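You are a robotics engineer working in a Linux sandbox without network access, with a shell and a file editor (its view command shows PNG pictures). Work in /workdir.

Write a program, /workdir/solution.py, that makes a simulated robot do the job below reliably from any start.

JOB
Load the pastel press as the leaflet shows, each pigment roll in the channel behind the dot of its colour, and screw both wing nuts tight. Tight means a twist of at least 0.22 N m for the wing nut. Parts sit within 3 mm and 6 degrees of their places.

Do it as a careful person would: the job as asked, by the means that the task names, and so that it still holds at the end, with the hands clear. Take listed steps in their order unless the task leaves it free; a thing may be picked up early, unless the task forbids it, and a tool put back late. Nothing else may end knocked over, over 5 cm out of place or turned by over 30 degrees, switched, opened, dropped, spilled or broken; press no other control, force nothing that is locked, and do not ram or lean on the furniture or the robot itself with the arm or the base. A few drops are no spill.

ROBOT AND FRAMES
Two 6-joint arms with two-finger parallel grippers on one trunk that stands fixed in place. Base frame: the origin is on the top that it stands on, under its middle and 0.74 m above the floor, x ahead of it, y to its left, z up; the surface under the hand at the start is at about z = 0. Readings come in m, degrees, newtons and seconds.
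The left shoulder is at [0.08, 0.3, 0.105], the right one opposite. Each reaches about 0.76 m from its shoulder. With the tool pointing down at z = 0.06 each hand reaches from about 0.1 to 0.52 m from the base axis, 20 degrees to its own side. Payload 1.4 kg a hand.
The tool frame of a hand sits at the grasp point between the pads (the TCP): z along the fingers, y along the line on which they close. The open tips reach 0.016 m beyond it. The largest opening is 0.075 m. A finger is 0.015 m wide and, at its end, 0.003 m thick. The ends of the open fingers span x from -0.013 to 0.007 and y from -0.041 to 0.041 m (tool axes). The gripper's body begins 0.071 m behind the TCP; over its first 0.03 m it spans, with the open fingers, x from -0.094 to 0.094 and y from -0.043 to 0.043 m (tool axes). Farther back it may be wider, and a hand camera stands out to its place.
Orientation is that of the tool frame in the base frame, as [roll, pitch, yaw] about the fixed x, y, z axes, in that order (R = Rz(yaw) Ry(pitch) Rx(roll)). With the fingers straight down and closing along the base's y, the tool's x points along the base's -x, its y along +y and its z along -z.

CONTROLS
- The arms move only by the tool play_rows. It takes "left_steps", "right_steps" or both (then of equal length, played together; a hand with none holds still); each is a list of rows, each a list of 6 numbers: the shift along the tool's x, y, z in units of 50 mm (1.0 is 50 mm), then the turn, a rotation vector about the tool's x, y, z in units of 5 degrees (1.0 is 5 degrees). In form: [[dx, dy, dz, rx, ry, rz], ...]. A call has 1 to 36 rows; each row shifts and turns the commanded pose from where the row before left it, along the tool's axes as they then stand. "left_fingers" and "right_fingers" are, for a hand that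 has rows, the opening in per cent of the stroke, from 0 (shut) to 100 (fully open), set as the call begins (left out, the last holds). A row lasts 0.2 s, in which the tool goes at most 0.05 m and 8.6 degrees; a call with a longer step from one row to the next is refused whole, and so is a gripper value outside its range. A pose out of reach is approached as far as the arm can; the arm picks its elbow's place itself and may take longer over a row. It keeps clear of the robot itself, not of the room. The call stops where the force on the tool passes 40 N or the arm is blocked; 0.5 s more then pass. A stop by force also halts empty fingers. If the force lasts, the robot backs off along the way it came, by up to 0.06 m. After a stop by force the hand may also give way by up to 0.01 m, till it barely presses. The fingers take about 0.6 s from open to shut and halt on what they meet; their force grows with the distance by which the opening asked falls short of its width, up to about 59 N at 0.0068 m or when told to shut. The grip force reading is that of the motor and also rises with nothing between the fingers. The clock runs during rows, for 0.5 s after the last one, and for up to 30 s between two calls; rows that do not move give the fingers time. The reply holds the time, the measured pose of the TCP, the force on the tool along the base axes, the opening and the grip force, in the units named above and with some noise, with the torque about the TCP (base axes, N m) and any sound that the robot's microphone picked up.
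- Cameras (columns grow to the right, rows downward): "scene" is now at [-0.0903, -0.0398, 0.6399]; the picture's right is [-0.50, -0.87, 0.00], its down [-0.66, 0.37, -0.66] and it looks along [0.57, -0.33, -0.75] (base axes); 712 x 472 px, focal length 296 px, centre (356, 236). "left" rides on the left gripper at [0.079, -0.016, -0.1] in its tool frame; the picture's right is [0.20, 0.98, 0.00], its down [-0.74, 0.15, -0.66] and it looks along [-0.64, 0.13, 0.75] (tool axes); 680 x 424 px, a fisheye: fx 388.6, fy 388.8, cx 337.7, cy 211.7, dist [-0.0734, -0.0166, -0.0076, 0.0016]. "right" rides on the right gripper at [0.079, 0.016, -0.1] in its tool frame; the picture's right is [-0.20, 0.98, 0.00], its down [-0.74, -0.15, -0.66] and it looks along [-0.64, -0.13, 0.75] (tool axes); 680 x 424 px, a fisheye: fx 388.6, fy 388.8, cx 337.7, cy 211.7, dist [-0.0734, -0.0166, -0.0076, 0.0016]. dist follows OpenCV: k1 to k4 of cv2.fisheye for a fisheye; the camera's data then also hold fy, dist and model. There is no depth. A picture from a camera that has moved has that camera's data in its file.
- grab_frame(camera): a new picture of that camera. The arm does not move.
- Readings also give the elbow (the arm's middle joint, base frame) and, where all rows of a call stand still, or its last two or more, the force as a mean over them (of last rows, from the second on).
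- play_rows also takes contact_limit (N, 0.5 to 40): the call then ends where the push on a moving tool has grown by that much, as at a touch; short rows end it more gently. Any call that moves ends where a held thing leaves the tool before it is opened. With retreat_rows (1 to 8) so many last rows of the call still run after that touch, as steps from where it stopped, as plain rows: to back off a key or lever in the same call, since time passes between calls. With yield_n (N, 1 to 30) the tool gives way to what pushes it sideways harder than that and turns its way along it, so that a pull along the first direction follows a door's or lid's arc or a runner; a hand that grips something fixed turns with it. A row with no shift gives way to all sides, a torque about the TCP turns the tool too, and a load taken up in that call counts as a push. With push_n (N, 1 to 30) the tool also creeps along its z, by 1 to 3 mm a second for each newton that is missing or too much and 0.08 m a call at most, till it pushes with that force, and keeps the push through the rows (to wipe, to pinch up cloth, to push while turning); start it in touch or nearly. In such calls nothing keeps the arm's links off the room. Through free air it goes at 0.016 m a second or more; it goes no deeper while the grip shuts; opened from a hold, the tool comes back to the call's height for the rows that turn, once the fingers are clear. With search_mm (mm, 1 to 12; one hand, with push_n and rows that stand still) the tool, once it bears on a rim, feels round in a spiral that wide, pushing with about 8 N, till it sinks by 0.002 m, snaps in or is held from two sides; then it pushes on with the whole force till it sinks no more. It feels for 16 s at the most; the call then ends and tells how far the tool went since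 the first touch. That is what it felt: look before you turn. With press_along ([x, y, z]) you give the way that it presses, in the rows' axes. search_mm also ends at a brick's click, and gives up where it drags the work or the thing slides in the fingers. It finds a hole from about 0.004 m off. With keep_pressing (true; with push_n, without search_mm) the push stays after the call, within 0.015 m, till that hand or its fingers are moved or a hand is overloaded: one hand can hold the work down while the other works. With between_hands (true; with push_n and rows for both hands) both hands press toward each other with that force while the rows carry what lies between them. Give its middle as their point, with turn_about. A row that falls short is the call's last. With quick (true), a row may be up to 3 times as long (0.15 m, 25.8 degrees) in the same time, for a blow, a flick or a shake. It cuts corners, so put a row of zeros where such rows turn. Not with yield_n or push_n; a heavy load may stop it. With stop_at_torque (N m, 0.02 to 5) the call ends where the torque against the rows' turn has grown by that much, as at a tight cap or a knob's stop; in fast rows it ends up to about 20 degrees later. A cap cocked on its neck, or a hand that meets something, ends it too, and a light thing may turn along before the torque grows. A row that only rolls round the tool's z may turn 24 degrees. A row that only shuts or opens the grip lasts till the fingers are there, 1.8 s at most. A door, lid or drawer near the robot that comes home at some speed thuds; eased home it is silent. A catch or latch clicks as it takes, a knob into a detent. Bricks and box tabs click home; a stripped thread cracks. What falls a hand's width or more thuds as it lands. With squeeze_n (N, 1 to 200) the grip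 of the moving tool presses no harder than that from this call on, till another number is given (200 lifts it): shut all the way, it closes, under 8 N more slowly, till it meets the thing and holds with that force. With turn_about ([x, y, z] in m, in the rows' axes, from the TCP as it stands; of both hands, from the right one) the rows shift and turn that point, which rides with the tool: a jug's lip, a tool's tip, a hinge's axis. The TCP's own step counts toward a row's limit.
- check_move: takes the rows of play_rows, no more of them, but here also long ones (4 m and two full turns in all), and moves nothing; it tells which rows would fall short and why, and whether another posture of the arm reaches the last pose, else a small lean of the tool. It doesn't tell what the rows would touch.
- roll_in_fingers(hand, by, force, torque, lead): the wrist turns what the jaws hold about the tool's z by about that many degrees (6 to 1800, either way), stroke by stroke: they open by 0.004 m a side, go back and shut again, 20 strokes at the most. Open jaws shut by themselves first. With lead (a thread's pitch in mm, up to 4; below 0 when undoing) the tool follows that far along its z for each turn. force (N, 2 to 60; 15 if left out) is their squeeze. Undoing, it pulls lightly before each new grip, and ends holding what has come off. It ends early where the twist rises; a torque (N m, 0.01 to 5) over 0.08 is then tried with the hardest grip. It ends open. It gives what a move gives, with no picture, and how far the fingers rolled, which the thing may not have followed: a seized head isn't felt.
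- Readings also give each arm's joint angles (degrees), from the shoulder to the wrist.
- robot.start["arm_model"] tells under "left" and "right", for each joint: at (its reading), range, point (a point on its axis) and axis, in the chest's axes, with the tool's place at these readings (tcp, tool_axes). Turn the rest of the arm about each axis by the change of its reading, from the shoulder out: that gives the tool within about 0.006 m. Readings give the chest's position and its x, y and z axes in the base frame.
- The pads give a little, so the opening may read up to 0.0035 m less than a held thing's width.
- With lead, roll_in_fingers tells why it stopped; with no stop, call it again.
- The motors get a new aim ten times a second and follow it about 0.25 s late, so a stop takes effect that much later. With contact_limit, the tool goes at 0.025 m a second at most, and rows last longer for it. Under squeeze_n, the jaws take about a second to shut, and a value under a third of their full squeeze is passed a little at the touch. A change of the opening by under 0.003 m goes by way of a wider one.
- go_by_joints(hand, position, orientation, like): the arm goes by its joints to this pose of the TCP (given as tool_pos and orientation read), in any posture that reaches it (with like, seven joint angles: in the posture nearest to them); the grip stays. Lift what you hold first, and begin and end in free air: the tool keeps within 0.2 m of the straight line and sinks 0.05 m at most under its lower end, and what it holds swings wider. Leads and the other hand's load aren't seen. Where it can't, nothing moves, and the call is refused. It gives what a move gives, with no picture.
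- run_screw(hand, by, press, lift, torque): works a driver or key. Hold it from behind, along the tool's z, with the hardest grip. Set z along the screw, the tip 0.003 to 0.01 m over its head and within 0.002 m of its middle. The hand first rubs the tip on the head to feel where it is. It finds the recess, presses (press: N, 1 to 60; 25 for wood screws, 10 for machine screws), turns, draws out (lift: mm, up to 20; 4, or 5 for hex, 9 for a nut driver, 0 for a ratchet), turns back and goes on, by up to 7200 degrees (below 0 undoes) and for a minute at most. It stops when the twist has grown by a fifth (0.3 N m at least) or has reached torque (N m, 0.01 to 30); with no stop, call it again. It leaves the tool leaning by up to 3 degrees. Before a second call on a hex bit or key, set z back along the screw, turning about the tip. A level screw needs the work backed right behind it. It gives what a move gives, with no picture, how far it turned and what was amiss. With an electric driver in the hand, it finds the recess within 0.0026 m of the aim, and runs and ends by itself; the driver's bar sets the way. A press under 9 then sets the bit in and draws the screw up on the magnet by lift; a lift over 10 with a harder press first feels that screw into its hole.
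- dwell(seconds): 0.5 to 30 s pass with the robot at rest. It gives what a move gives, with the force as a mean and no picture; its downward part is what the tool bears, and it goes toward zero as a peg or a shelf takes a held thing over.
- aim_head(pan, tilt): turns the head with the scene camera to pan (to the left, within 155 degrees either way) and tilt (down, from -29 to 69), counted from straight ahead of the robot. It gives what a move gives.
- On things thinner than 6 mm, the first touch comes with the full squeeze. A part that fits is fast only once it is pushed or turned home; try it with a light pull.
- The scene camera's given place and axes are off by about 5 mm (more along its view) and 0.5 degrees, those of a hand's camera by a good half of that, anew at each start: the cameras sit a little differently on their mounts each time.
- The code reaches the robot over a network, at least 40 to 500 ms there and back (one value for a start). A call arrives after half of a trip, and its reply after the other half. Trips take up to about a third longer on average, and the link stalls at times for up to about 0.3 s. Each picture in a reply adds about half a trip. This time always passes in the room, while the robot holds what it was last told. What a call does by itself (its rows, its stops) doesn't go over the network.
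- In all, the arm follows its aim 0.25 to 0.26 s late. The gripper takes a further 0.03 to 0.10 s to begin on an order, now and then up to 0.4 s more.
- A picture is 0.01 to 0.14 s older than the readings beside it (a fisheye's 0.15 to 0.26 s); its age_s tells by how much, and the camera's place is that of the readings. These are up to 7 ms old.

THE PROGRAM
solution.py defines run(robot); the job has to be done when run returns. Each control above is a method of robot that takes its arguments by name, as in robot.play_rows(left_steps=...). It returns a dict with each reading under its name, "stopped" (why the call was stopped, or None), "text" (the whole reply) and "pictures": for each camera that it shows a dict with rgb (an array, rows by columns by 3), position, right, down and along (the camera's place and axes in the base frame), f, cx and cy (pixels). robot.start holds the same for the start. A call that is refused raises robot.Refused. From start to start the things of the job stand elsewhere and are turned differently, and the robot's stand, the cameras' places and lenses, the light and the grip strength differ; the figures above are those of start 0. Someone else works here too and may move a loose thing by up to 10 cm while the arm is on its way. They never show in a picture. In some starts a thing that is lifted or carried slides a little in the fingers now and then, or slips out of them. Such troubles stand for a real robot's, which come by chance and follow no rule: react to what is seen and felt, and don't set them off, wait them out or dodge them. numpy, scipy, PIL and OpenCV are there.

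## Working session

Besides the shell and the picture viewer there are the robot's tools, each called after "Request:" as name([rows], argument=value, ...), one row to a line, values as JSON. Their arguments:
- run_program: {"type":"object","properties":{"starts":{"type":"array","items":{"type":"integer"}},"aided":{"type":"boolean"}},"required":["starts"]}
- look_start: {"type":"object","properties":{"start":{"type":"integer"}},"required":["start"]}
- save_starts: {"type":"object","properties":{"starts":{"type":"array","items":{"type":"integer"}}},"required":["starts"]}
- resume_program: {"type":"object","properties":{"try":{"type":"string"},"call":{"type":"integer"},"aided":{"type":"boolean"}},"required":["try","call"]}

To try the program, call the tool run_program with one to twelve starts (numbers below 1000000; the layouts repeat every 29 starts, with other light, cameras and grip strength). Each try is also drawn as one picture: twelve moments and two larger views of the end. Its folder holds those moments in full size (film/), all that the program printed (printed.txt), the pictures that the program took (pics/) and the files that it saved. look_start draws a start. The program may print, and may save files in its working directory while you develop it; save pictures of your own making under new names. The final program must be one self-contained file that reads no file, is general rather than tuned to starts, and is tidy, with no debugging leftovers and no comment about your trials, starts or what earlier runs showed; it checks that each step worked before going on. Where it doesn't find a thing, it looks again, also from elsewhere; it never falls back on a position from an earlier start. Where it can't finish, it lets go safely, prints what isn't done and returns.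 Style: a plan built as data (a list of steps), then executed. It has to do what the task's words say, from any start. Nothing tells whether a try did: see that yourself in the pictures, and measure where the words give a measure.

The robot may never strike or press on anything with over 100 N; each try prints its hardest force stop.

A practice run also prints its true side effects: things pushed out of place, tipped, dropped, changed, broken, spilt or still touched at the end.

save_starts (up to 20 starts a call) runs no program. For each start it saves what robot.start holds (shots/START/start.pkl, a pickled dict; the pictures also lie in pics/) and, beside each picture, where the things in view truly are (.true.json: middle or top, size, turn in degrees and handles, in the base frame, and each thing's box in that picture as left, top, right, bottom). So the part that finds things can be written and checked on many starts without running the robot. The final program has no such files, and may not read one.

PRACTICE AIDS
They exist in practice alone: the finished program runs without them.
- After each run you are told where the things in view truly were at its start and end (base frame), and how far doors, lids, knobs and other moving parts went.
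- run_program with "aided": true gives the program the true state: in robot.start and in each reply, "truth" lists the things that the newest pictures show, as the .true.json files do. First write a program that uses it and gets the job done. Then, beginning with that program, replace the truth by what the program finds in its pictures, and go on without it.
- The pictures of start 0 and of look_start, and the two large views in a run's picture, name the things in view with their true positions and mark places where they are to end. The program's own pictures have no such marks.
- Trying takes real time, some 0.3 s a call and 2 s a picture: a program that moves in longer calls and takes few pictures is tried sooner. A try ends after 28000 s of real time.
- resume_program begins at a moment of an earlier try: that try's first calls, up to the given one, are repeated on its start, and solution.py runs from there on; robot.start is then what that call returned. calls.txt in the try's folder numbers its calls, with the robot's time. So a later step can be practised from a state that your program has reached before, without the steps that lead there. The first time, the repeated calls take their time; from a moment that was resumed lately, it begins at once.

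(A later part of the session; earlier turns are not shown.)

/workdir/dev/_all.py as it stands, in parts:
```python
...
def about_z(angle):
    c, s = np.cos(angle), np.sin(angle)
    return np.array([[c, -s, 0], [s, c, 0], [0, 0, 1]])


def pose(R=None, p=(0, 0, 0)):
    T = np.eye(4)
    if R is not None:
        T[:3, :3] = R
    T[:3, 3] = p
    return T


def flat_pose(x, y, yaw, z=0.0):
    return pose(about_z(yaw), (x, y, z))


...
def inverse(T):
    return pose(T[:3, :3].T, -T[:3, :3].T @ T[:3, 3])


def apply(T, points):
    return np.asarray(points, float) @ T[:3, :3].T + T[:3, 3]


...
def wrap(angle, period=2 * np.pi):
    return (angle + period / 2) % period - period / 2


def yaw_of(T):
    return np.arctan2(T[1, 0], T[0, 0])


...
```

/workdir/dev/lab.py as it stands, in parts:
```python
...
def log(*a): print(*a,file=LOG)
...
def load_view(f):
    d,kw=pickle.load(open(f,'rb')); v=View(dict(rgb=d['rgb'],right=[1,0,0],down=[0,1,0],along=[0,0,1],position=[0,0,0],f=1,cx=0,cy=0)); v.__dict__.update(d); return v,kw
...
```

View /workdir/v/a.png

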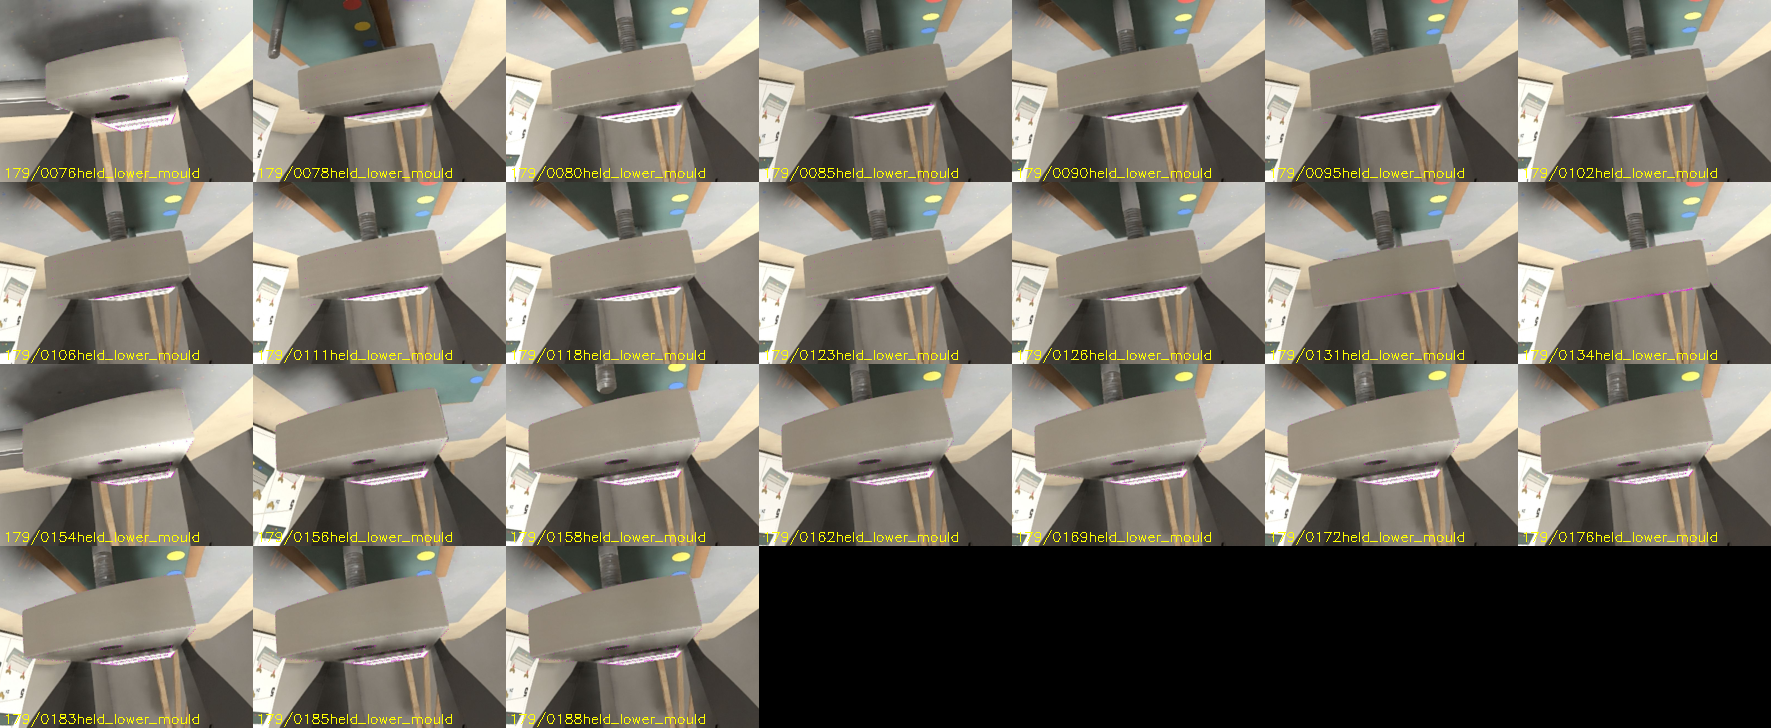

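```bash
cd /workdir; cat > dev/bias.py <<'E'
"""estimated against true place of held parts near the studs, in the tool's heading frame"""
from lab import *
def records(pat,word):
    for d in sorted(glob.glob('/workdir/runs/'+pat)):
        calls=[int(l.split()[0]) for l in open(d+'/log.txt') if re.match(r'\d+ held '+word,l)]
        for c in calls:
            f=f'{d}/views/{c:04d}.pkl'
            if os.path.exists(f): yield d[-12:],c,f
def error(v,kw,place,name,middle):
    b=kw['truth']['press work board'][0]; C=kw['press']@inverse(flat_pose(*b['centre'][:2],b['yaw']*DEG)); c=apply(place,middle)
    t=min(kw['truth'][name],key=lambda t:np.linalg.norm(apply(C,t['centre'])-c)); e=apply(C,t['centre'])-c
    h=np.arctan2(*(c-v.pose[:3,3])[1::-1]) if 'nut' in name else yaw_of(place)
    return about_z(-h)@e/MM, wrap(t['yaw']*DEG+yaw_of(C)-yaw_of(place),np.pi)/DEG
if __name__=='__main__':
  for word,name,middle in (('lower','lower mould',(0,0,.009)),('upper','steel-backed upper mould',(0,0,.01)),('first','wing nut',(0,0,.0125)),('second','wing nut',(0,0,.0125))):
    G={}
    for d,c,f in records(sys.argv[1],word):
        v,kw=load_view(f); P=kw['items'][0]; rel=inverse(kw['press'])@P
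        if name not in kw['truth'] or abs(rel[1,3])>.005 or abs(rel[0,3])>.08 or not .074<rel[2,3]<.09: continue
        e,y=error(v,kw,P,name,middle); G.setdefault(d,[]).append([*e,y])
    print(word)
    for d,L in G.items(): print(' ',d[:3],d[-3:],int(d[-3:])%29,len(L),np.mean(L,0).round(1),end=';')
    print('\n  mean',np.mean([np.mean(L,0) for L in G.values()],0),'sd',np.std([np.mean(L,0) for L in G.values()],0))
E
cd dev; python bias.py '02[67]_start*'
```

```text
lower
  026 145 0 5 [ 0.3  0.  -1.5  0. ];  026 146 1 3 [ 1.3  0.2 -0.6 -0.2];  026 148 3 3 [ 2.3 -0.1 -0.7 -0. ];  026 149 4 3 [ 1.3  0.3 -0.7  0. ];  026 154 9 2 [ 1.3 -0.5 -1.4  0.1];  026 155 10 2 [ 2.4 -0.4 -0.9  0.2];  026 157 12 2 [ 2.1 -0.4 -1.   0. ];  026 160 15 3 [ 1.3  0.1 -0.9  0.2];  026 164 19 4 [ 0.7  0.3 -0.8 -0.1];  026 167 22 4 [ 1.6  0.1 -0.8 -0.2];  026 170 25 7 [ 1.6  0.  -1.  -0.1];  027 174 0 3 [ 1.8 -0.4 -0.5  0.2];  027 179 5 20 [ 1.2 -0.5  0.1  1.3];  027 180 6 3 [ 2.4 -0.  -0.4  0.3];  027 183 9 24 [ 1.9 -0.1 -0.8 -0. ];  027 185 11 9 [ 1.5 -0.4 -1.  -0.1];  027 187 13 3 [ 1.1 -0.6 -0.5 -0. ];  027 188 14 2 [ 1.6 -0.6 -1.  -0. ];  027 189 15 2 [ 0.3 -0.2 -0.8 -0.1];  027 192 18 2 [ 1.5 -0.3 -0.3  0.2];  027 194 20 2 [ 1.2  0.4 -0.7 -0.1];  027 198 24 9 [ 1.9 -0.1 -1.   0. ];
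  mean [ 1.49 -0.14 -0.77  0.07] sd [0.57 0.3  0.35 0.3 ]
upper
  026 149 4 2 [ 0.9  0.  -0.4 -0.1];  027 174 0 2 [ 1.7 -0.9 -0.5  0. ];  027 179 5 3 [ 1.5 -0.3 -0.8 -0. ];  027 180 6 2 [ 1.7 -0.3 -0.5  0.1];  027 187 13 3 [-3.6  0.7 15.9 -0.7];  027 188 14 2 [ 0.7  0.2 -0.7  0.1];  027 189 15 4 [ 1.6 -0.4 -0.7 -0.2];  027 192 18 2 [ 1.9 -0.9 -1.   0.1];  027 194 20 2 [ 1.5  0.1 -0.8  0. ];
  mean [ 0.87 -0.21  1.17 -0.07] sd [1.63 0.49 5.21 0.22]
first
  027 174 0 5 [-0.6 -0.2 -0.2 -0.3];  027 179 5 1 [-0.  -0.1 -0.9 -0.1];  027 187 13 9 [ 0.4 -0.4 -1.1  0.1];  027 188 14 1 [-0.1  0.4 -0.4  0.4];  027 189 15 1 [-0.9 -0.4 -0.  -0.6];  027 192 18 2 [-2.5 -1.   1.7 -0.7];  027 194 20 3 [-0.1 -0.3 -0.6 -0.1];
  mean [-0.55 -0.27 -0.21 -0.18] sd [0.89 0.38 0.86 0.35]
second
  027 174 0 1 [-1.  -0.   1.2 -2.3];  027 179 5 1 [-0.9 -0.2  0.2 -0.8];  027 188 14 3 [-2.6 -1.2  0.4  0.6];  027 192 18 1 [-0.7 -1.1 -0.   0.9];  027 194 20 6 [-1.5 -1.4 -0.   1.9];
  mean [-1.35 -0.77  0.34  0.08] sd [0.68 0.57 0.44 1.47]
```

```bash
cd /workdir; wc -l src/*.py; ls dev; cat src/00_head.py src/30_shapes.py
```

```text
   141 src/00_head.py
    87 src/10_arm.py
   270 src/20_view.py
   133 src/30_shapes.py
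   106 src/35_scene.py
   162 src/37_parts.py
    91 src/40_calibration.py
    62 src/45_room.py
   240 src/50_hand.py
   257 src/60_job.py
   112 src/65_parts.py
   294 src/70_moulds.py
    93 src/75_rolls.py
   212 src/80_nuts.py
    76 src/90_plan.py
  2336 total
__pycache__
_all.py
a.py
ba.py
bias.py
build.py
cal1.pkl
cal1.py
cal2.py
cam.py
crop.py
dbg.py
det.py
dv.py
ed.py
edge.py
evalroll.py
ex.py
exp_slide.py
fing.py
fing2.py
fing3.pkl
fing3.py
fing4.py
kin.py
lab.py
lay.py
plotlay.py
pulls.py
replay.pkl
replay.py
sh.py
sheet.py
src_026
src_027
zoom.py
"""Load the pastel press: lower mould, three pigment rolls, upper mould, two wing nuts.

The arm's readings are some millimetres and degrees off, so the working hand first calibrates
itself against the press with its own camera, and every part is placed by what that camera sees.
Lengths are in metres and angles in radians unless a name or a comment says otherwise.
"""
from dataclasses import dataclass
from functools import cache, cached_property, partial
from heapq import heappop, heappush
from itertools import count, groupby
from typing import NamedTuple

import cv2
import numpy as np
from scipy.optimize import least_squares
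from scipy.spatial.transform import Rotation

MM = 0.001
DEG = np.pi / 180
UP = np.array([0.0, 0.0, 1.0])


class Trouble(Exception):
    """A step did not work."""


class Stop(Trouble):
    """The robot ended a move early."""


# ------------------------------------------------------------------------------------ geometry

def rotation(vector):
    return cv2.Rodrigues(np.asarray(vector, float))[0]


def rotation_vector(R):
    w = np.array([R[2, 1] - R[1, 2], R[0, 2] - R[2, 0], R[1, 0] - R[0, 1]]) / 2
    sine = np.linalg.norm(w)
    angle = np.arctan2(sine, (np.trace(R) - 1) / 2)
    if angle > 3.1:
        return cv2.Rodrigues(R)[0].ravel()
    return w * (angle / sine if sine > 1e-9 else 1.0)


def about_x(angle):
    c, s = np.cos(angle), np.sin(angle)
    return np.array([[1, 0, 0], [0, c, -s], [0, s, c]])


def about_y(angle):
    c, s = np.cos(angle), np.sin(angle)
    return np.array([[c, 0, s], [0, 1, 0], [-s, 0, c]])


def about_z(angle):
    c, s = np.cos(angle), np.sin(angle)
    return np.array([[c, -s, 0], [s, c, 0], [0, 0, 1]])


def pose(R=None, p=(0, 0, 0)):
    T = np.eye(4)
    if R is not None:
        T[:3, :3] = R
    T[:3, 3] = p
    return T


def flat_pose(x, y, yaw, z=0.0):
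    return pose(about_z(yaw), (x, y, z))


def shift(x=0.0, y=0.0, z=0.0):
    return pose(None, (x, y, z))


def inverse(T):
    return pose(T[:3, :3].T, -T[:3, :3].T @ T[:3, 3])


def apply(T, points):
    return np.asarray(points, float) @ T[:3, :3].T + T[:3, 3]


def twist(six):
    """The pose of a shift (first three numbers) and a rotation vector (last three)."""
    return pose(rotation(six[3:]), six[:3])


def untwist(T):
    return np.concatenate([T[:3, 3], rotation_vector(T[:3, :3])])


def between(A, B, part):
    return A @ twist(untwist(inverse(A) @ B) * part)


def raised(T, height):
    return shift(z=height) @ T


def squared_up(M):
    u, _, vt = np.linalg.svd(np.asarray(M, float))
    return u @ vt


def unit(v):
    v = np.asarray(v, float)
    return v / (np.linalg.norm(v, axis=-1, keepdims=True) + 1e-12)


def cross(a, b):
    return np.array([a[1] * b[2] - a[2] * b[1], a[2] * b[0] - a[0] * b[2], a[0] * b[1] - a[1] * b[0]])


def wrap(angle, period=2 * np.pi):
    return (angle + period / 2) % period - period / 2


def yaw_of(T):
    return np.arctan2(T[1, 0], T[0, 0])


def tilt_of(T):
    return np.arccos(np.clip(T[2, 2], -1, 1))


def levelled(place):
    return flat_pose(*place[:2, 3], yaw_of(place), place[2, 3])


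def spread(shifts_mm, turns_deg):
    """The covariance of a pose with these standard deviations along and about its axes."""
    return np.diag(np.concatenate([np.multiply(shifts_mm, MM), np.multiply(turns_deg, DEG)]) ** 2)


def pointing(heading, lean=0.0, roll=0.0):
    """Tool axes: fingers down but leaning towards `heading`, then rolled about themselves."""
    return about_z(heading) @ about_y(-lean) @ np.diag([-1.0, 1.0, -1.0]) @ about_z(roll)


# -------------------------------------------------------------------------------------- shapes
# Outlines are in mm. The press's axes: origin on the table midway between the studs, x along them
# towards the tray. A mould's and a nut's: origin in the middle of the underside, x lengthwise.

OPEN = 75.0 * MM
BOARD_TOP, BOARD_HALF = 10.0 * MM, np.array([380, 150]) * MM
BED_TOP, LOWER_SEAT = 23.4 * MM, 24.0 * MM
STUD_X = 69.0 * MM
STUD_TOP = 74.0 * MM
CHANNEL_PITCH = 34.5 * MM
DOT_Y = -41.7 * MM
MOULD_LENGTH, MOULD_WIDTH = 166.0 * MM, 58.0 * MM
LOWER_HEIGHT, UPPER_HEIGHT = 18.0 * MM, 20.0 * MM
NUT_SEAT = LOWER_SEAT + LOWER_HEIGHT + UPPER_HEIGHT
ROLL_RADIUS, ROLL_LENGTH = 8.0 * MM, 45.0 * MM
TRAY = (172, 348, -5, 75)                        # mm
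SHEET_HEIGHT, SHEET_SLANT = 305, 60 * DEG        # the leaflet, in mm up from its foot
DARKER, LIGHTER = (-1, 0, 0), (1, 0, 0)

# The corners of one finger, outwards from its pad: the tip's outer, inner and back corner, the
# kink and the shoulder on its outer side, and a point far up the pad's back edge.
FINGER = np.array([(6.4, 2.7, 15.5), (5.4, 0.2, 15.7), (-6.1, -0.2, 14.2),
                   (6.5, 7.5, -12.1), (6.4, 20.9, -44.1), (-41.9, 1.65, -25.9)])


def fingers_outline(opening):
    def shape(eye):
        outline = Outline()
        for way in (1, -1):
            outer, inner, back, kink, shoulder, heel = (FINGER + (0, opening / MM / 2, 0)) * (1, way, 1)
            edges = [(kink, shoulder, 4), (outer, kink, 4), (inner, outer, 1), (back, inner, 3), (heel, back, 4)]
            for a, b, step in edges:
                outline.line(*(b, a)[::way], step, inside=DARKER)
        return outline
    return shape


def fingers_mask(view, tool, opening):
    """What the fingers, their carriers and the lens's rim hide in a hand's picture."""
    mask = np.zeros(view.hidden.shape, np.uint8)
    base = np.array([(7, 26, -52), (7, 25, -72), (7, -2, -72), (-50, -1, -60)])
    parts = [FINGER[:4], np.vstack([FINGER[2:], base])]
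    for way in (1, -1):
        for part in parts:
            corners = (part + (0, opening / MM / 2, 0)) * (1, way, 1) * MM
            edges = corners[:, None, None] + np.linspace(0, 1, 7)[:, None] * (corners[:, None] - corners[:, None, None])
            for a in view.project(apply(tool, edges.reshape(-1, 3))).reshape(len(corners), -1, 2):
                cv2.fillConvexPoly(mask, cv2.convexHull(a.astype(np.int32)), 1)
    carrier = np.stack([np.full(9, 9.0), np.linspace(-65, 65, 9), np.full(9, -64.0)], 1) * MM
    line = view.project(apply(tool, carrier))
    cv2.fillPoly(mask, [np.vstack([line, (line[-1, 0], 500), (line[0, 0], 500)]).astype(np.int32)], 1)
    rows, columns = np.mgrid[:view.height, :view.width]
    return (cv2.dilate(mask, np.ones((7, 7), np.uint8)) > 0) | (np.hypot(columns - view.centre[0], rows - view.centre[1]) > 350)


def press_outline(eye):
    """The bed with its dots and studs, and the four cleats round it."""
    outline, top = Outline(), BED_TOP / MM
    outline.rim(eye, -95, 95, -52, 40, top, which="far")
    for x in (-CHANNEL_PITCH, 0, CHANNEL_PITCH):
        outline.arc((x / MM, DOT_Y / MM, top), 7.1, 20)
    outline.rim(eye, -60.6, 60.6, -67.3, -53, 18, 5, sides=(0, 1, 3))
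    outline.rim(eye, -60.6, 60.6, 41, 55.3, 18, 5, sides=(1, 2, 3))
    outline.rim(eye, 96, 110.8, -52.5, 40.5, 18, 5, sides=(0, 1, 2))
    outline.rim(eye, -110.8, -96, -52.5, 40.5, 18, 5, sides=(0, 2, 3))
    outline.behind(eye, (-95, -52, 10), (95, 40, top - 0.1))
    studs = (-STUD_X / MM, STUD_X / MM)
    for x in studs:
        outline.behind(eye, (x - 5, -5, 20), (x + 5, 5, 76))
    for x in studs:
        facing = outline.column(eye, x, 0, 4.0, 27, 71)
        outline.arc((x, 0, top), 4.0, 5, facing, 2.0)
        outline.arc((x, 0, STUD_TOP / MM), 3.1, 5, facing + np.pi, 2.0)
    return outline


def slab_outline(eye, height):
    outline, a, b = Outline(), MOULD_LENGTH / MM / 2, MOULD_WIDTH / MM / 2
    outline.rim(eye, -a, a, -b, b, 0, which="near")
    outline.rim(eye, -a, a, -b, b, height, which="far")
    for x in (-a, a):
        for y in (-b, b):
            if eye[0] / x > 1 or eye[1] / y > 1:
                outline.line((x, y, 0), (x, y, height))
    return outline, (-a, a, -b, b)


def lower_outline(eye):
    top = LOWER_HEIGHT / MM
    outline, sides = slab_outline(eye, top)
    outline.rim(eye, *sides, top, which="near", inside=LIGHTER)
    for x in (-STUD_X, STUD_X):
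        outline.arc((x / MM, 0, top), 4.2, inside=DARKER)
    for x in np.array([-1, 0, 1]) * CHANNEL_PITCH / MM:
        outline.rim(eye, x - 8.4, x + 8.4, -23.7, 23.7, top, inside=DARKER)
    return outline


def upper_outline(eye):
    top = UPPER_HEIGHT / MM
    outline, sides = slab_outline(eye, top)
    outline.rim(eye, *sides, top - 2, which="near")
    for x in (-STUD_X, STUD_X):
        outline.arc((x / MM, 0, top), 4.4)
    return outline


def ring(radius, z):
    angles = np.arange(24) * np.pi / 12
    return np.stack([radius * np.cos(angles), radius * np.sin(angles), np.full(24, z)], 1)


WING = np.array([(x, y, z) for x, z in ((7, 2.2), (20.4, 9.4), (20.5, 22.3), (17.9, 24.9), (12.5, 24.6), (7, 10))
                 for y in (-1.8, 1.8)])
NUT_BODIES = [np.vstack([ring(8.8, 0), ring(8.8, 10.9)]), WING, WING * (-1, 1, 1)]
ROLL_BODY = np.vstack([ring(6.6, -22.5), ring(8.0, -20.5), ring(8.0, 20.5), ring(6.6, 22.5)])[:, [0, 2, 1]]


def nut_outline(eye):
    outline = Outline()
    outline.silhouette(eye, NUT_BODIES, 1.5, inside=(0, 0, 1))
    return outline


def roll_outline(colour, eye):
    """Most of the points are on the ends, since the length tells the distance better than the girth."""
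    outline = Outline()
    outline.silhouette(eye, [ROLL_BODY], 0.8, inside={"red": (0, 1, 0), "yellow": (0, -0.3, 1), "blue": (0, -0.3, -1)}[colour])
    rows = outline.rows()
    outline.parts = [rows[(np.abs(rows[:, 4]) < 0.9) | (np.arange(len(rows)) % 4 == 0)]]
    return outline
```

```bash
cd /workdir; cat src/20_view.py src/65_parts.py
```

```text
# -------------------------------------------------------------------------------------- vision

class View:
    """One picture with its lens, the camera's pose and a mask of what the robot hides."""

    def __init__(self, picture):
        self.rgb = np.asarray(picture["rgb"])
        self.height, self.width = self.rgb.shape[:2]
        axes = np.array([picture["right"], picture["down"], picture["along"]]).T
        self.read_pose = pose(squared_up(axes), picture["position"])
        self.pose = self.read_pose
        self.focal = np.array([picture["f"], picture.get("fy", picture["f"])])
        self.centre = np.array([picture["cx"], picture["cy"]])
        self.lens = picture.get("dist")
        self.hidden = np.zeros((self.height, self.width), bool)
        self.blocks = []
        red, green, blue = np.moveaxis(self.rgb.astype(np.float32), 2, 0)
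        self.channels = np.dstack([red + green + blue, 4 * (red - green), 1.5 * (red + green) - 3 * blue])

    def _bent(self, angle):
        square, k = angle * angle, self.lens
        return angle * (1 + square * (k[0] + square * (k[1] + square * (k[2] + square * k[3]))))

    def pixels(self, points):
        """Where points, given in the camera's axes, show in the picture."""
        p = np.asarray(points, float)
        if self.lens is None:
            return p[..., :2] / np.maximum(p[..., 2:], 1e-3) * self.focal + self.centre
        radius = np.hypot(p[..., 0], p[..., 1]) + 1e-12
        angle = np.minimum(np.arctan2(radius, p[..., 2]), 1.25)
        return p[..., :2] * (self._bent(angle) / radius)[..., None] * self.focal + self.centre

    def project(self, points):
        return self.pixels(apply(inverse(self.pose), points))

    def rays(self, pixels):
        """The directions of pixels, in the camera's axes."""
        m = (np.asarray(pixels, float) - self.centre) / self.focal
        if self.lens is None:
            return unit(np.concatenate([m, np.ones_like(m[..., :1])], -1))
        radius, table = np.linalg.norm(m, axis=-1) + 1e-12, np.linspace(0, 1.25, 400)
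        angle = np.interp(radius, self._bent(table), table)
        return np.concatenate([m * (np.sin(angle) / radius)[..., None], np.cos(angle)[..., None]], -1)

    def on_plane(self, pixels, height):
        ray = self.rays(pixels) @ self.pose[:3, :3].T
        return self.pose[:3, 3] + ray * (height - self.pose[2, 3]) / np.minimum(ray[..., 2:], -1e-3)

    def shows(self, pixels, border=3):
        u, v = pixels[..., 0], pixels[..., 1]
        inside = (u > border) & (u < self.width - 1 - border) & (v > border) & (v < self.height - 1 - border)
        rows = np.clip(np.rint(v), 0, self.height - 1).astype(int)
        columns = np.clip(np.rint(u), 0, self.width - 1).astype(int)
        return inside & ~self.hidden[rows, columns]

    def sample(self, pixels, image=None, smooth=cv2.INTER_LINEAR):
        image = self.channels if image is None else image
        grid = np.asarray(pixels, np.float32).reshape(len(pixels), -1, 2)
        found = cv2.remap(image, grid, None, smooth, borderMode=cv2.BORDER_REPLICATE)
        return found.reshape(pixels.shape[:-1] + image.shape[2:])

    def nearest_edges(self, pixels, normals, reach, signs):
        """For each pixel, the offset along its normal of the best edge near it, and its contrast."""
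        steps = np.arange(-reach - 1.5, reach + 1.51, 0.5)
        tangents = normals[:, ::-1] * (1, -1)
        grid = (pixels[:, None, None] + steps[:, None, None] * normals[:, None, None]
                + np.array([-1.0, 0.0, 1.0])[:, None] * tangents[:, None, None])
        profile = self.sample(grid, smooth=cv2.INTER_CUBIC).mean(2)
        profile /= (profile[..., 0].mean(1) + 30)[:, None, None]
        slope, steps = (profile[:, 4:] - profile[:, :-4]) / 2, steps[2:-2]
        signed = np.maximum(np.einsum("nsc,nc->ns", slope, signs), 0)
        size = np.where(signs.any(1)[:, None], signed, np.linalg.norm(slope, axis=2))
        peaks = (size[:, 1:-1] > size[:, :-2]) & (size[:, 1:-1] >= size[:, 2:])
        merit = np.sqrt(size[:, 1:-1]) * peaks * np.exp(-2 * (steps[1:-1] / reach) ** 2)
        n, k = np.arange(len(pixels)), merit.argmax(1) + 1
        before, top, after = size[n, k - 1], size[n, k], size[n, k + 1]
        nudge = np.clip((before - after) / np.minimum(before - 2 * top + after, -1e-9), -1, 1)
        return steps[k] + nudge / 4, top * (merit.max(1) > 0)

    @cached_property
    def edge_distances(self):
        """For each of eight directions, every pixel's distance from an edge that runs that way."""
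        soft = cv2.GaussianBlur(self.channels, (0, 0), 1.0)
        light = soft[..., :1] + 30
        dx, dy = (cv2.Sobel(soft, cv2.CV_32F, *order, scale=0.125) / light for order in ((1, 0), (0, 1)))
        angle = np.arctan2(2 * (dx * dy).sum(2), (dx * dx - dy * dy).sum(2)) / 2
        size = np.sqrt((dx * dx + dy * dy).sum(2)) * 1000
        edges = cv2.Canny((size * np.cos(angle)).astype(np.int16), (size * np.sin(angle)).astype(np.int16),
                          15, 35, L2gradient=True) > 0
        near = [edges & ~self.hidden & (np.abs(wrap(angle - k * np.pi / 8, np.pi)) < 20 * DEG) for k in range(8)]
        return np.dstack([cv2.distanceTransform((~m).astype(np.uint8), cv2.DIST_L2, 3) for m in near])


class Outline:
    """Points on the edges of a thing, in mm and in its own axes, as seen from one place.

    `inside` gives the colour change expected on stepping across an edge to its left as seen from
    the camera, in the view's three channels; without it any change will do.
    """

    def __init__(self):
        self.parts = []

    def add(self, points, tangents, keep=True, inside=(0, 0, 0)):
        points = np.asarray(points, float)
        rows = np.hstack([points * MM, np.broadcast_to(unit(tangents), points.shape),
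                          np.broadcast_to(unit(inside), points.shape)])
        self.parts.append(rows[np.broadcast_to(keep, len(points))])

    def line(self, a, b, step=4.0, **options):
        a, b = np.array(a, float), np.array(b, float)
        count = max(1, round(np.linalg.norm(b - a) / step))
        self.add(a + (np.arange(count) + 0.5)[:, None] / count * (b - a), b - a, **options)

    def arc(self, centre, radius, count=16, middle=0.0, span=2 * np.pi, **options):
        angle = middle + ((np.arange(count) + 0.5) / count - 0.5) * span
        c, s, zero = np.cos(angle), np.sin(angle), np.zeros(count)
        self.add(np.add(centre, radius * np.stack([c, s, zero], 1)), np.stack([-s, c, zero], 1), **options)

    def column(self, eye, x, y, radius, bottom, top, step=3.0, **options):
        """The two sides of an upright cylinder; returns the direction from it to the eye."""
        facing = np.arctan2(eye[1] - y, eye[0] - x)
        distance = np.hypot(eye[0] - x, eye[1] - y)
        if distance > 3 * radius:
            for way in (1, -1):
                angle = facing + way * np.arccos(radius / distance)
                foot = (x + radius * np.cos(angle), y + radius * np.sin(angle))
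                ends = [(*foot, bottom), (*foot, top)][::way]
                self.line(*ends, step, **options)
        return facing

    def rim(self, eye, x0, x1, y0, y1, z, step=4.0, which="all", sides=(0, 1, 2, 3), **options):
        """A level rectangle: all sides, those that face the eye ("near") or the others ("far")."""
        corners = [(x0, y0, z), (x1, y0, z), (x1, y1, z), (x0, y1, z)]
        near = [eye[1] < y0, eye[0] > x1, eye[1] > y1, eye[0] < x0]
        for i in sides:
            if which == "all" or near[i] == (which == "near"):
                self.line(corners[i], corners[(i + 1) % 4], step, **options)

    def silhouette(self, eye, bodies, step=2.0, **options):
        """The outer edge of some convex bodies together, each given by its corners."""
        ahead = unit(-eye)
        right = unit(cross(ahead, np.eye(3)[np.abs(ahead).argmin()]))

        def flat(points):
            local = (points - eye) @ np.array([right, cross(ahead, right), ahead]).T
            return (1000 * local[:, :2] / local[:, 2:]).astype(np.float32)
        hulls = [body[cv2.convexHull(flat(body), clockwise=True, returnPoints=False).ravel()] for body in bodies]
        for hull in hulls:
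            sides = np.roll(hull, -1, 0) - hull
            lengths = np.linalg.norm(np.cross(sides, ahead), axis=1) + 1e-9
            ends = np.cumsum(lengths)
            marks = np.arange(step / 2, ends[-1], step)
            side = np.searchsorted(ends, marks)
            points = hull[side] + sides[side] * (1 - (ends[side] - marks) / lengths[side])[:, None]
            keep = np.ones(len(points), bool)
            for other in (flat(other) for other in hulls if other is not hull):
                along, to = unit(np.roll(other, -1, 0) - other), flat(points)[:, None] - other
                keep &= (along[:, 0] * to[..., 1] - along[:, 1] * to[..., 0]).max(1) > 3
            self.add(points, sides[side], keep, **options)

    def behind(self, eye, low, high):
        """Drop the points so far that a box hides."""
        rows = self.rows()
        self.parts = [rows[~box_hides(eye * MM, rows[:, :3], np.multiply(low, MM), np.multiply(high, MM))]]

    def rows(self):
        return np.vstack(self.parts) if self.parts else np.zeros((0, 9))


def box_hides(eye, points, low, high):
    ray = points - eye
    ray = np.where(np.abs(ray) < 1e-9, 1e-9, ray)
    a, b = (low - eye) / ray, (high - eye) / ray
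    enters, leaves = np.minimum(a, b).max(1), np.maximum(a, b).min(1)
    return (enters < leaves) & (leaves > 0) & (enters < 1 - 0.5 * MM / np.linalg.norm(ray, axis=1))


def seen_edges(view, shape, place):
    """The points of a shape at `place` that the view shows: points, pixels, normals, signs."""
    relative = inverse(view.pose) @ place
    rows = shape(inverse(relative)[:3, 3] / MM).rows()
    points = rows[:, :3]
    in_camera = apply(relative, points)
    pixels = view.pixels(in_camera)
    keep = (in_camera[:, 2] > 0.02) & view.shows(pixels)
    for frame, low, high in view.blocks:
        into = inverse(frame)
        keep &= ~box_hides(apply(into, view.pose[:3, 3]), apply(into @ place, points), low, high)
    along = unit(view.pixels(apply(relative, points + 0.2 * MM * rows[:, 3:6])) - pixels)
    return points[keep], pixels[keep], along[keep, ::-1] * (1, -1), rows[keep, 6:]


@dataclass
class Fit:
    """A pose found in a picture, what the picture says about it, and how well the edges agree."""
    place: np.ndarray
    information: np.ndarray
    share: float = 0.0
    count: int = 0
    score: float = -np.inf

    def noise(self):
        """The covariance of the pose, allowing for errors that neighbouring edge points share."""
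        vague = np.linalg.inv(spread([100] * 3, [30] * 3))
        return 4 * np.linalg.inv(self.information + vague) + spread([0.1] * 3, [0.04] * 3)


def best_fit(fits):
    return max(fits, key=lambda fit: fit.score)


def fit_edges(view, shape, expected, doubt, start=None, reaches=(8, 5, 3, 2, 2)):
    """Move a shape from `start` onto the picture's edges, held near `expected` by the covariance."""
    place = expected if start is None else start
    stiffness = np.linalg.inv(doubt)
    to_camera = inverse(view.pose)
    for reach in reaches:
        points, pixels, normals, signs = seen_edges(view, shape, place)
        if len(points) < 8:
            return Fit(expected, np.zeros((6, 6)))
        offsets, contrast = view.nearest_edges(pixels, normals, reach, signs)
        targets = pixels + offsets[:, None] * normals
        trust = np.clip((contrast - 0.015) / 0.08, 0, 1)
        for _ in range(3):
            relative = to_camera @ place
            in_camera = apply(relative, points)
            here = view.pixels(in_camera)
            moved = view.pixels(in_camera[:, None] + 1e-5 * relative[:3, :3].T)
            slope = np.einsum("nkc,nc->nk", moved - here[:, None], normals) / 1e-5
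            jacobian = np.hstack([slope, np.cross(points, slope)])
            miss = ((here - targets) * normals).sum(1)
            weight = trust / (1 + (miss / (0.25 * reach)) ** 2) / (0.35 * reach) ** 2
            information = jacobian.T @ (jacobian * weight[:, None])
            away = untwist(inverse(expected) @ place)
            pull = jacobian.T @ (weight * miss) + stiffness @ away
            place = place @ twist(-np.linalg.solve(information + stiffness, pull))
    agree = (contrast > 0.025) * np.exp(-(miss / 0.9) ** 2)
    return Fit(place, information, float(agree.mean()), len(points), float(agree.sum() - away @ stiffness @ away / 2))


def rough_scores(view, rows, expected, twists, tolerance):
    """How well outline points lie on edges, for many small moves away from a pose at once."""
    relative = inverse(view.pose) @ expected
    turns = relative[:3, :3] @ Rotation.from_rotvec(twists[:, 3:]).as_matrix()
    points = rows[:, :3] @ turns.transpose(0, 2, 1) + apply(relative, twists[:, :3])[:, None]
    pixels = view.pixels(points)
    along = view.pixels(points + MM * rows[:, 3:6] @ turns.transpose(0, 2, 1)) - pixels
    way = np.rint(np.arctan2(-along[..., 0], along[..., 1]) * 8 / np.pi).astype(int) % 8
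    u, v = np.moveaxis(np.clip(np.rint(pixels), 0, (view.width - 1, view.height - 1)).astype(int), 2, 0)
    closeness = np.maximum(0, 1 - view.edge_distances[v, u, way] / tolerance)
    return np.where(view.shows(pixels), closeness, 0.25).mean(1)


def search_edges(view, shape, expected, doubt, draws=1500, tries=5):
    """Scatter poses as the covariance allows, close in on the best and fit the most promising."""
    random, root = np.random.default_rng(0), np.linalg.cholesky(doubt)
    rows = shape(apply(inverse(expected), view.pose[:3, 3]) / MM).rows()
    rows = rows[random.permutation(len(rows))[:90]]
    twists = random.normal(size=(draws, 6)) @ root.T
    for tolerance, scatter in ((14, 0.25), (8, 0.1), (5, 0.04)):
        best = twists[np.argsort(-rough_scores(view, rows, expected, twists, tolerance))[:draws // 30]]
        twists = np.vstack([best, np.repeat(best, 15, 0) + scatter * random.normal(size=(15 * len(best), 6)) @ root.T])
    starts = [np.zeros(6)]
    for draw in twists[np.argsort(-rough_scores(view, rows, expected, twists, 4))]:
        if len(starts) < tries and all(np.linalg.norm(np.linalg.solve(root, draw - s)) > 0.8 for s in starts):
            starts.append(draw)
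    return best_fit(fit_edges(view, shape, expected, doubt, expected @ twist(start)) for start in starts)




# ------------------------------------------------------------------- finding and picking parts

def look_at(job, point, distance, turn=0.0):
    """Bring the hand's camera to see a point just clear of the fingertips, from as near as it can."""
    hand, seat = job.hand, job.hand.calibration.seat()
    ray = about_y(10 * DEG) @ unit(-seat[:3, 3])
    for further, swing, lean in sorted(grid(np.arange(12) * 0.03, (0, -20, 20, -40, 40), (10, 0, 20, 30, 40)),
                                       key=lambda row: row[0] * 400 + abs(row[1]) + abs(row[2] - 10) / 2):
        R = pointing(hand.bearing(point) + turn + swing * DEG, lean * DEG)
        target = pose(R, point - R @ (seat[:3, 3] + (distance + further) * ray))
        if hand.gap(target, OPEN) > 18 * MM:
            hand.go(target, OPEN)
            return job.look()


def survey(job, turn=0.0):
    """Look over the bench, stretch by stretch, till no part is missing."""
    stretches = [(-230, -20), (260, -15), (-130, -130), (-280, 70), (-330, -100), (120, 20), (290, -70), (-60, 100),
                 (100, -140), (350, 70), (-400, 0), (-200, -190), (0, 0), (400, -80), (230, 140)]
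    for x, y in stretches:
        missing = [part for part in job.parts if part.spot is None]
        if not missing:
            return
        view = look_at(job, apply(job.press(), (x * MM, y * MM, 0.02)), 0.27, turn)
        if view is not None:
            masks = colour_masks(view, job.press())
            DEV(job, view, "survey")
            for part in missing:
                job.discover(part, view, masks)


def locate(job, part):
    """Look for a part from close by where it was last seen; if it is not there, look everywhere."""
    for turn in np.array([0, 25, -25, 12]) * DEG:
        if part.spot is None:
            survey(job, turn)
        if part.spot is None:
            continue
        view = look_at(job, apply(job.place(part), part.middle), 0.21, turn)
        if view is not None and job.track(part, view, part.doubt(job.place(part))):
            return
        job.note(part, None)
        part.upset = True
        if view is not None:
            job.discover(part, view, colour_masks(view, job.press()))
    raise Trouble(f"the {part.name} does not show")


def close_in(job, part, target, heights, opening):
    """Come down over a part by stages, measuring it anew at each; `target` gives the pose for its place."""
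    hand, doubt = job.hand, part.doubt(job.place(part))
    for stage, height in enumerate(heights):
        hand.go(hand.above(target(job.place(part)), height), opening, 15 * MM)
        before, view = job.place(part), job.look()
        if not job.track(part, view, doubt / (1 + 5 * stage)) or np.linalg.norm((job.place(part) - before)[:3, 3]) > 20 * MM:
            raise Trouble(f"the {part.name} is not where it was seen")
        job.note(part, part.settled(job.place(part), view.pose[:3, 3], job.room))


def clearest_grasp(job, part, grasps, ignore=()):
    """Of some tool poses in a part's axes, taken from either side, the one with most room: (merit, pose)."""
    hand, options, ignore = job.hand, [], (part.name, *ignore)
    for rank, grasp in enumerate(grasps):
        for turned in (grasp, flat_pose(0, 0, np.pi) @ grasp):
            target = job.place(part) @ turned
            room = min(hand.grasp_gap(stage, part.JAWS.opening, ignore) for stage in (raised(target, 2 * MM), hand.above(target, 40 * MM)))
            twisted = abs(hand.arm.solve(target)[0][5])
            options.append((min(room, 12 * MM) - (0.3 * rank + twisted) * MM, len(options), turned))
    return max(options)[::2]


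def pick(job, part, target, heights, jaws):
    """Grip a part at the pose that `target` gives for its place, and lift it."""
    hand = job.hand
    close_in(job, part, target, heights, jaws.opening)
    grasp = target(job.place(part))
    hand.move(raised(grasp, 3 * MM), 5 * MM)
    hand.arrive(grasp, 0.8 * MM)
    DEV(job, None, "at " + part.name, miss=hand.miss(grasp))
    hand.grip(0, 6, jaws.squeeze)
    if abs(hand.opening() - jaws.width) > 3.5 * MM:
        raise Trouble(f"the fingers did not close on the {part.name}")
    held, job.taken_at, job.jaws = inverse(hand.tool()) @ job.place(part), inverse(job.press()) @ hand.tool(), jaws
    job.hold(part, shift(y=-apply(held, part.middle)[1]) @ held)
    on_studs = job.room.gap_to(STUDS, moved_balls(hand.tool(), hand.held)) < 0
    hand.move(hand.above(hand.tool(), 65 * MM if on_studs else 30 * MM), 8 * MM)


def check_hold(job, view):
    """Measure how the held part sits in the fingers."""
    part = job.holding
    if not job.still_holds():
        raise Trouble(f"the {part.name} has left the fingers")
    job.screen(view, part)
    fits = [search_edges(view, part.shape, job.place(part), part.HELD * widen, draws, 3) for widen, draws in ((0.1, 60), (6, 900))]
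    fit = fits[1] if fits[1].share > fits[0].share + 0.12 else fits[0]
    DEV(job, view, "held " + part.name, [(part.shape, fit.place)], fit=fit, shares=[f.share for f in fits], by=untwist(inverse(job.place(part)) @ fit.place), part=part)
    if not part.shows_in(fit, True):
        raise Trouble(f"the {part.name} does not sit in the fingers as it should")
    job.hold(part, inverse(job.hand.tool()) @ fit.place)


def let_go(job, opening, lift=35 * MM):
    """Take the load off the arm, open the fingers and rise."""
    hand = job.hand
    job.release()
    rise = hand.straight(hand.tool(), hand.above(hand.tool(), lift), 8 * MM)
    hand.run([hand.joints()] * 4 + rise, opening=opening, squeeze_n=200)
```

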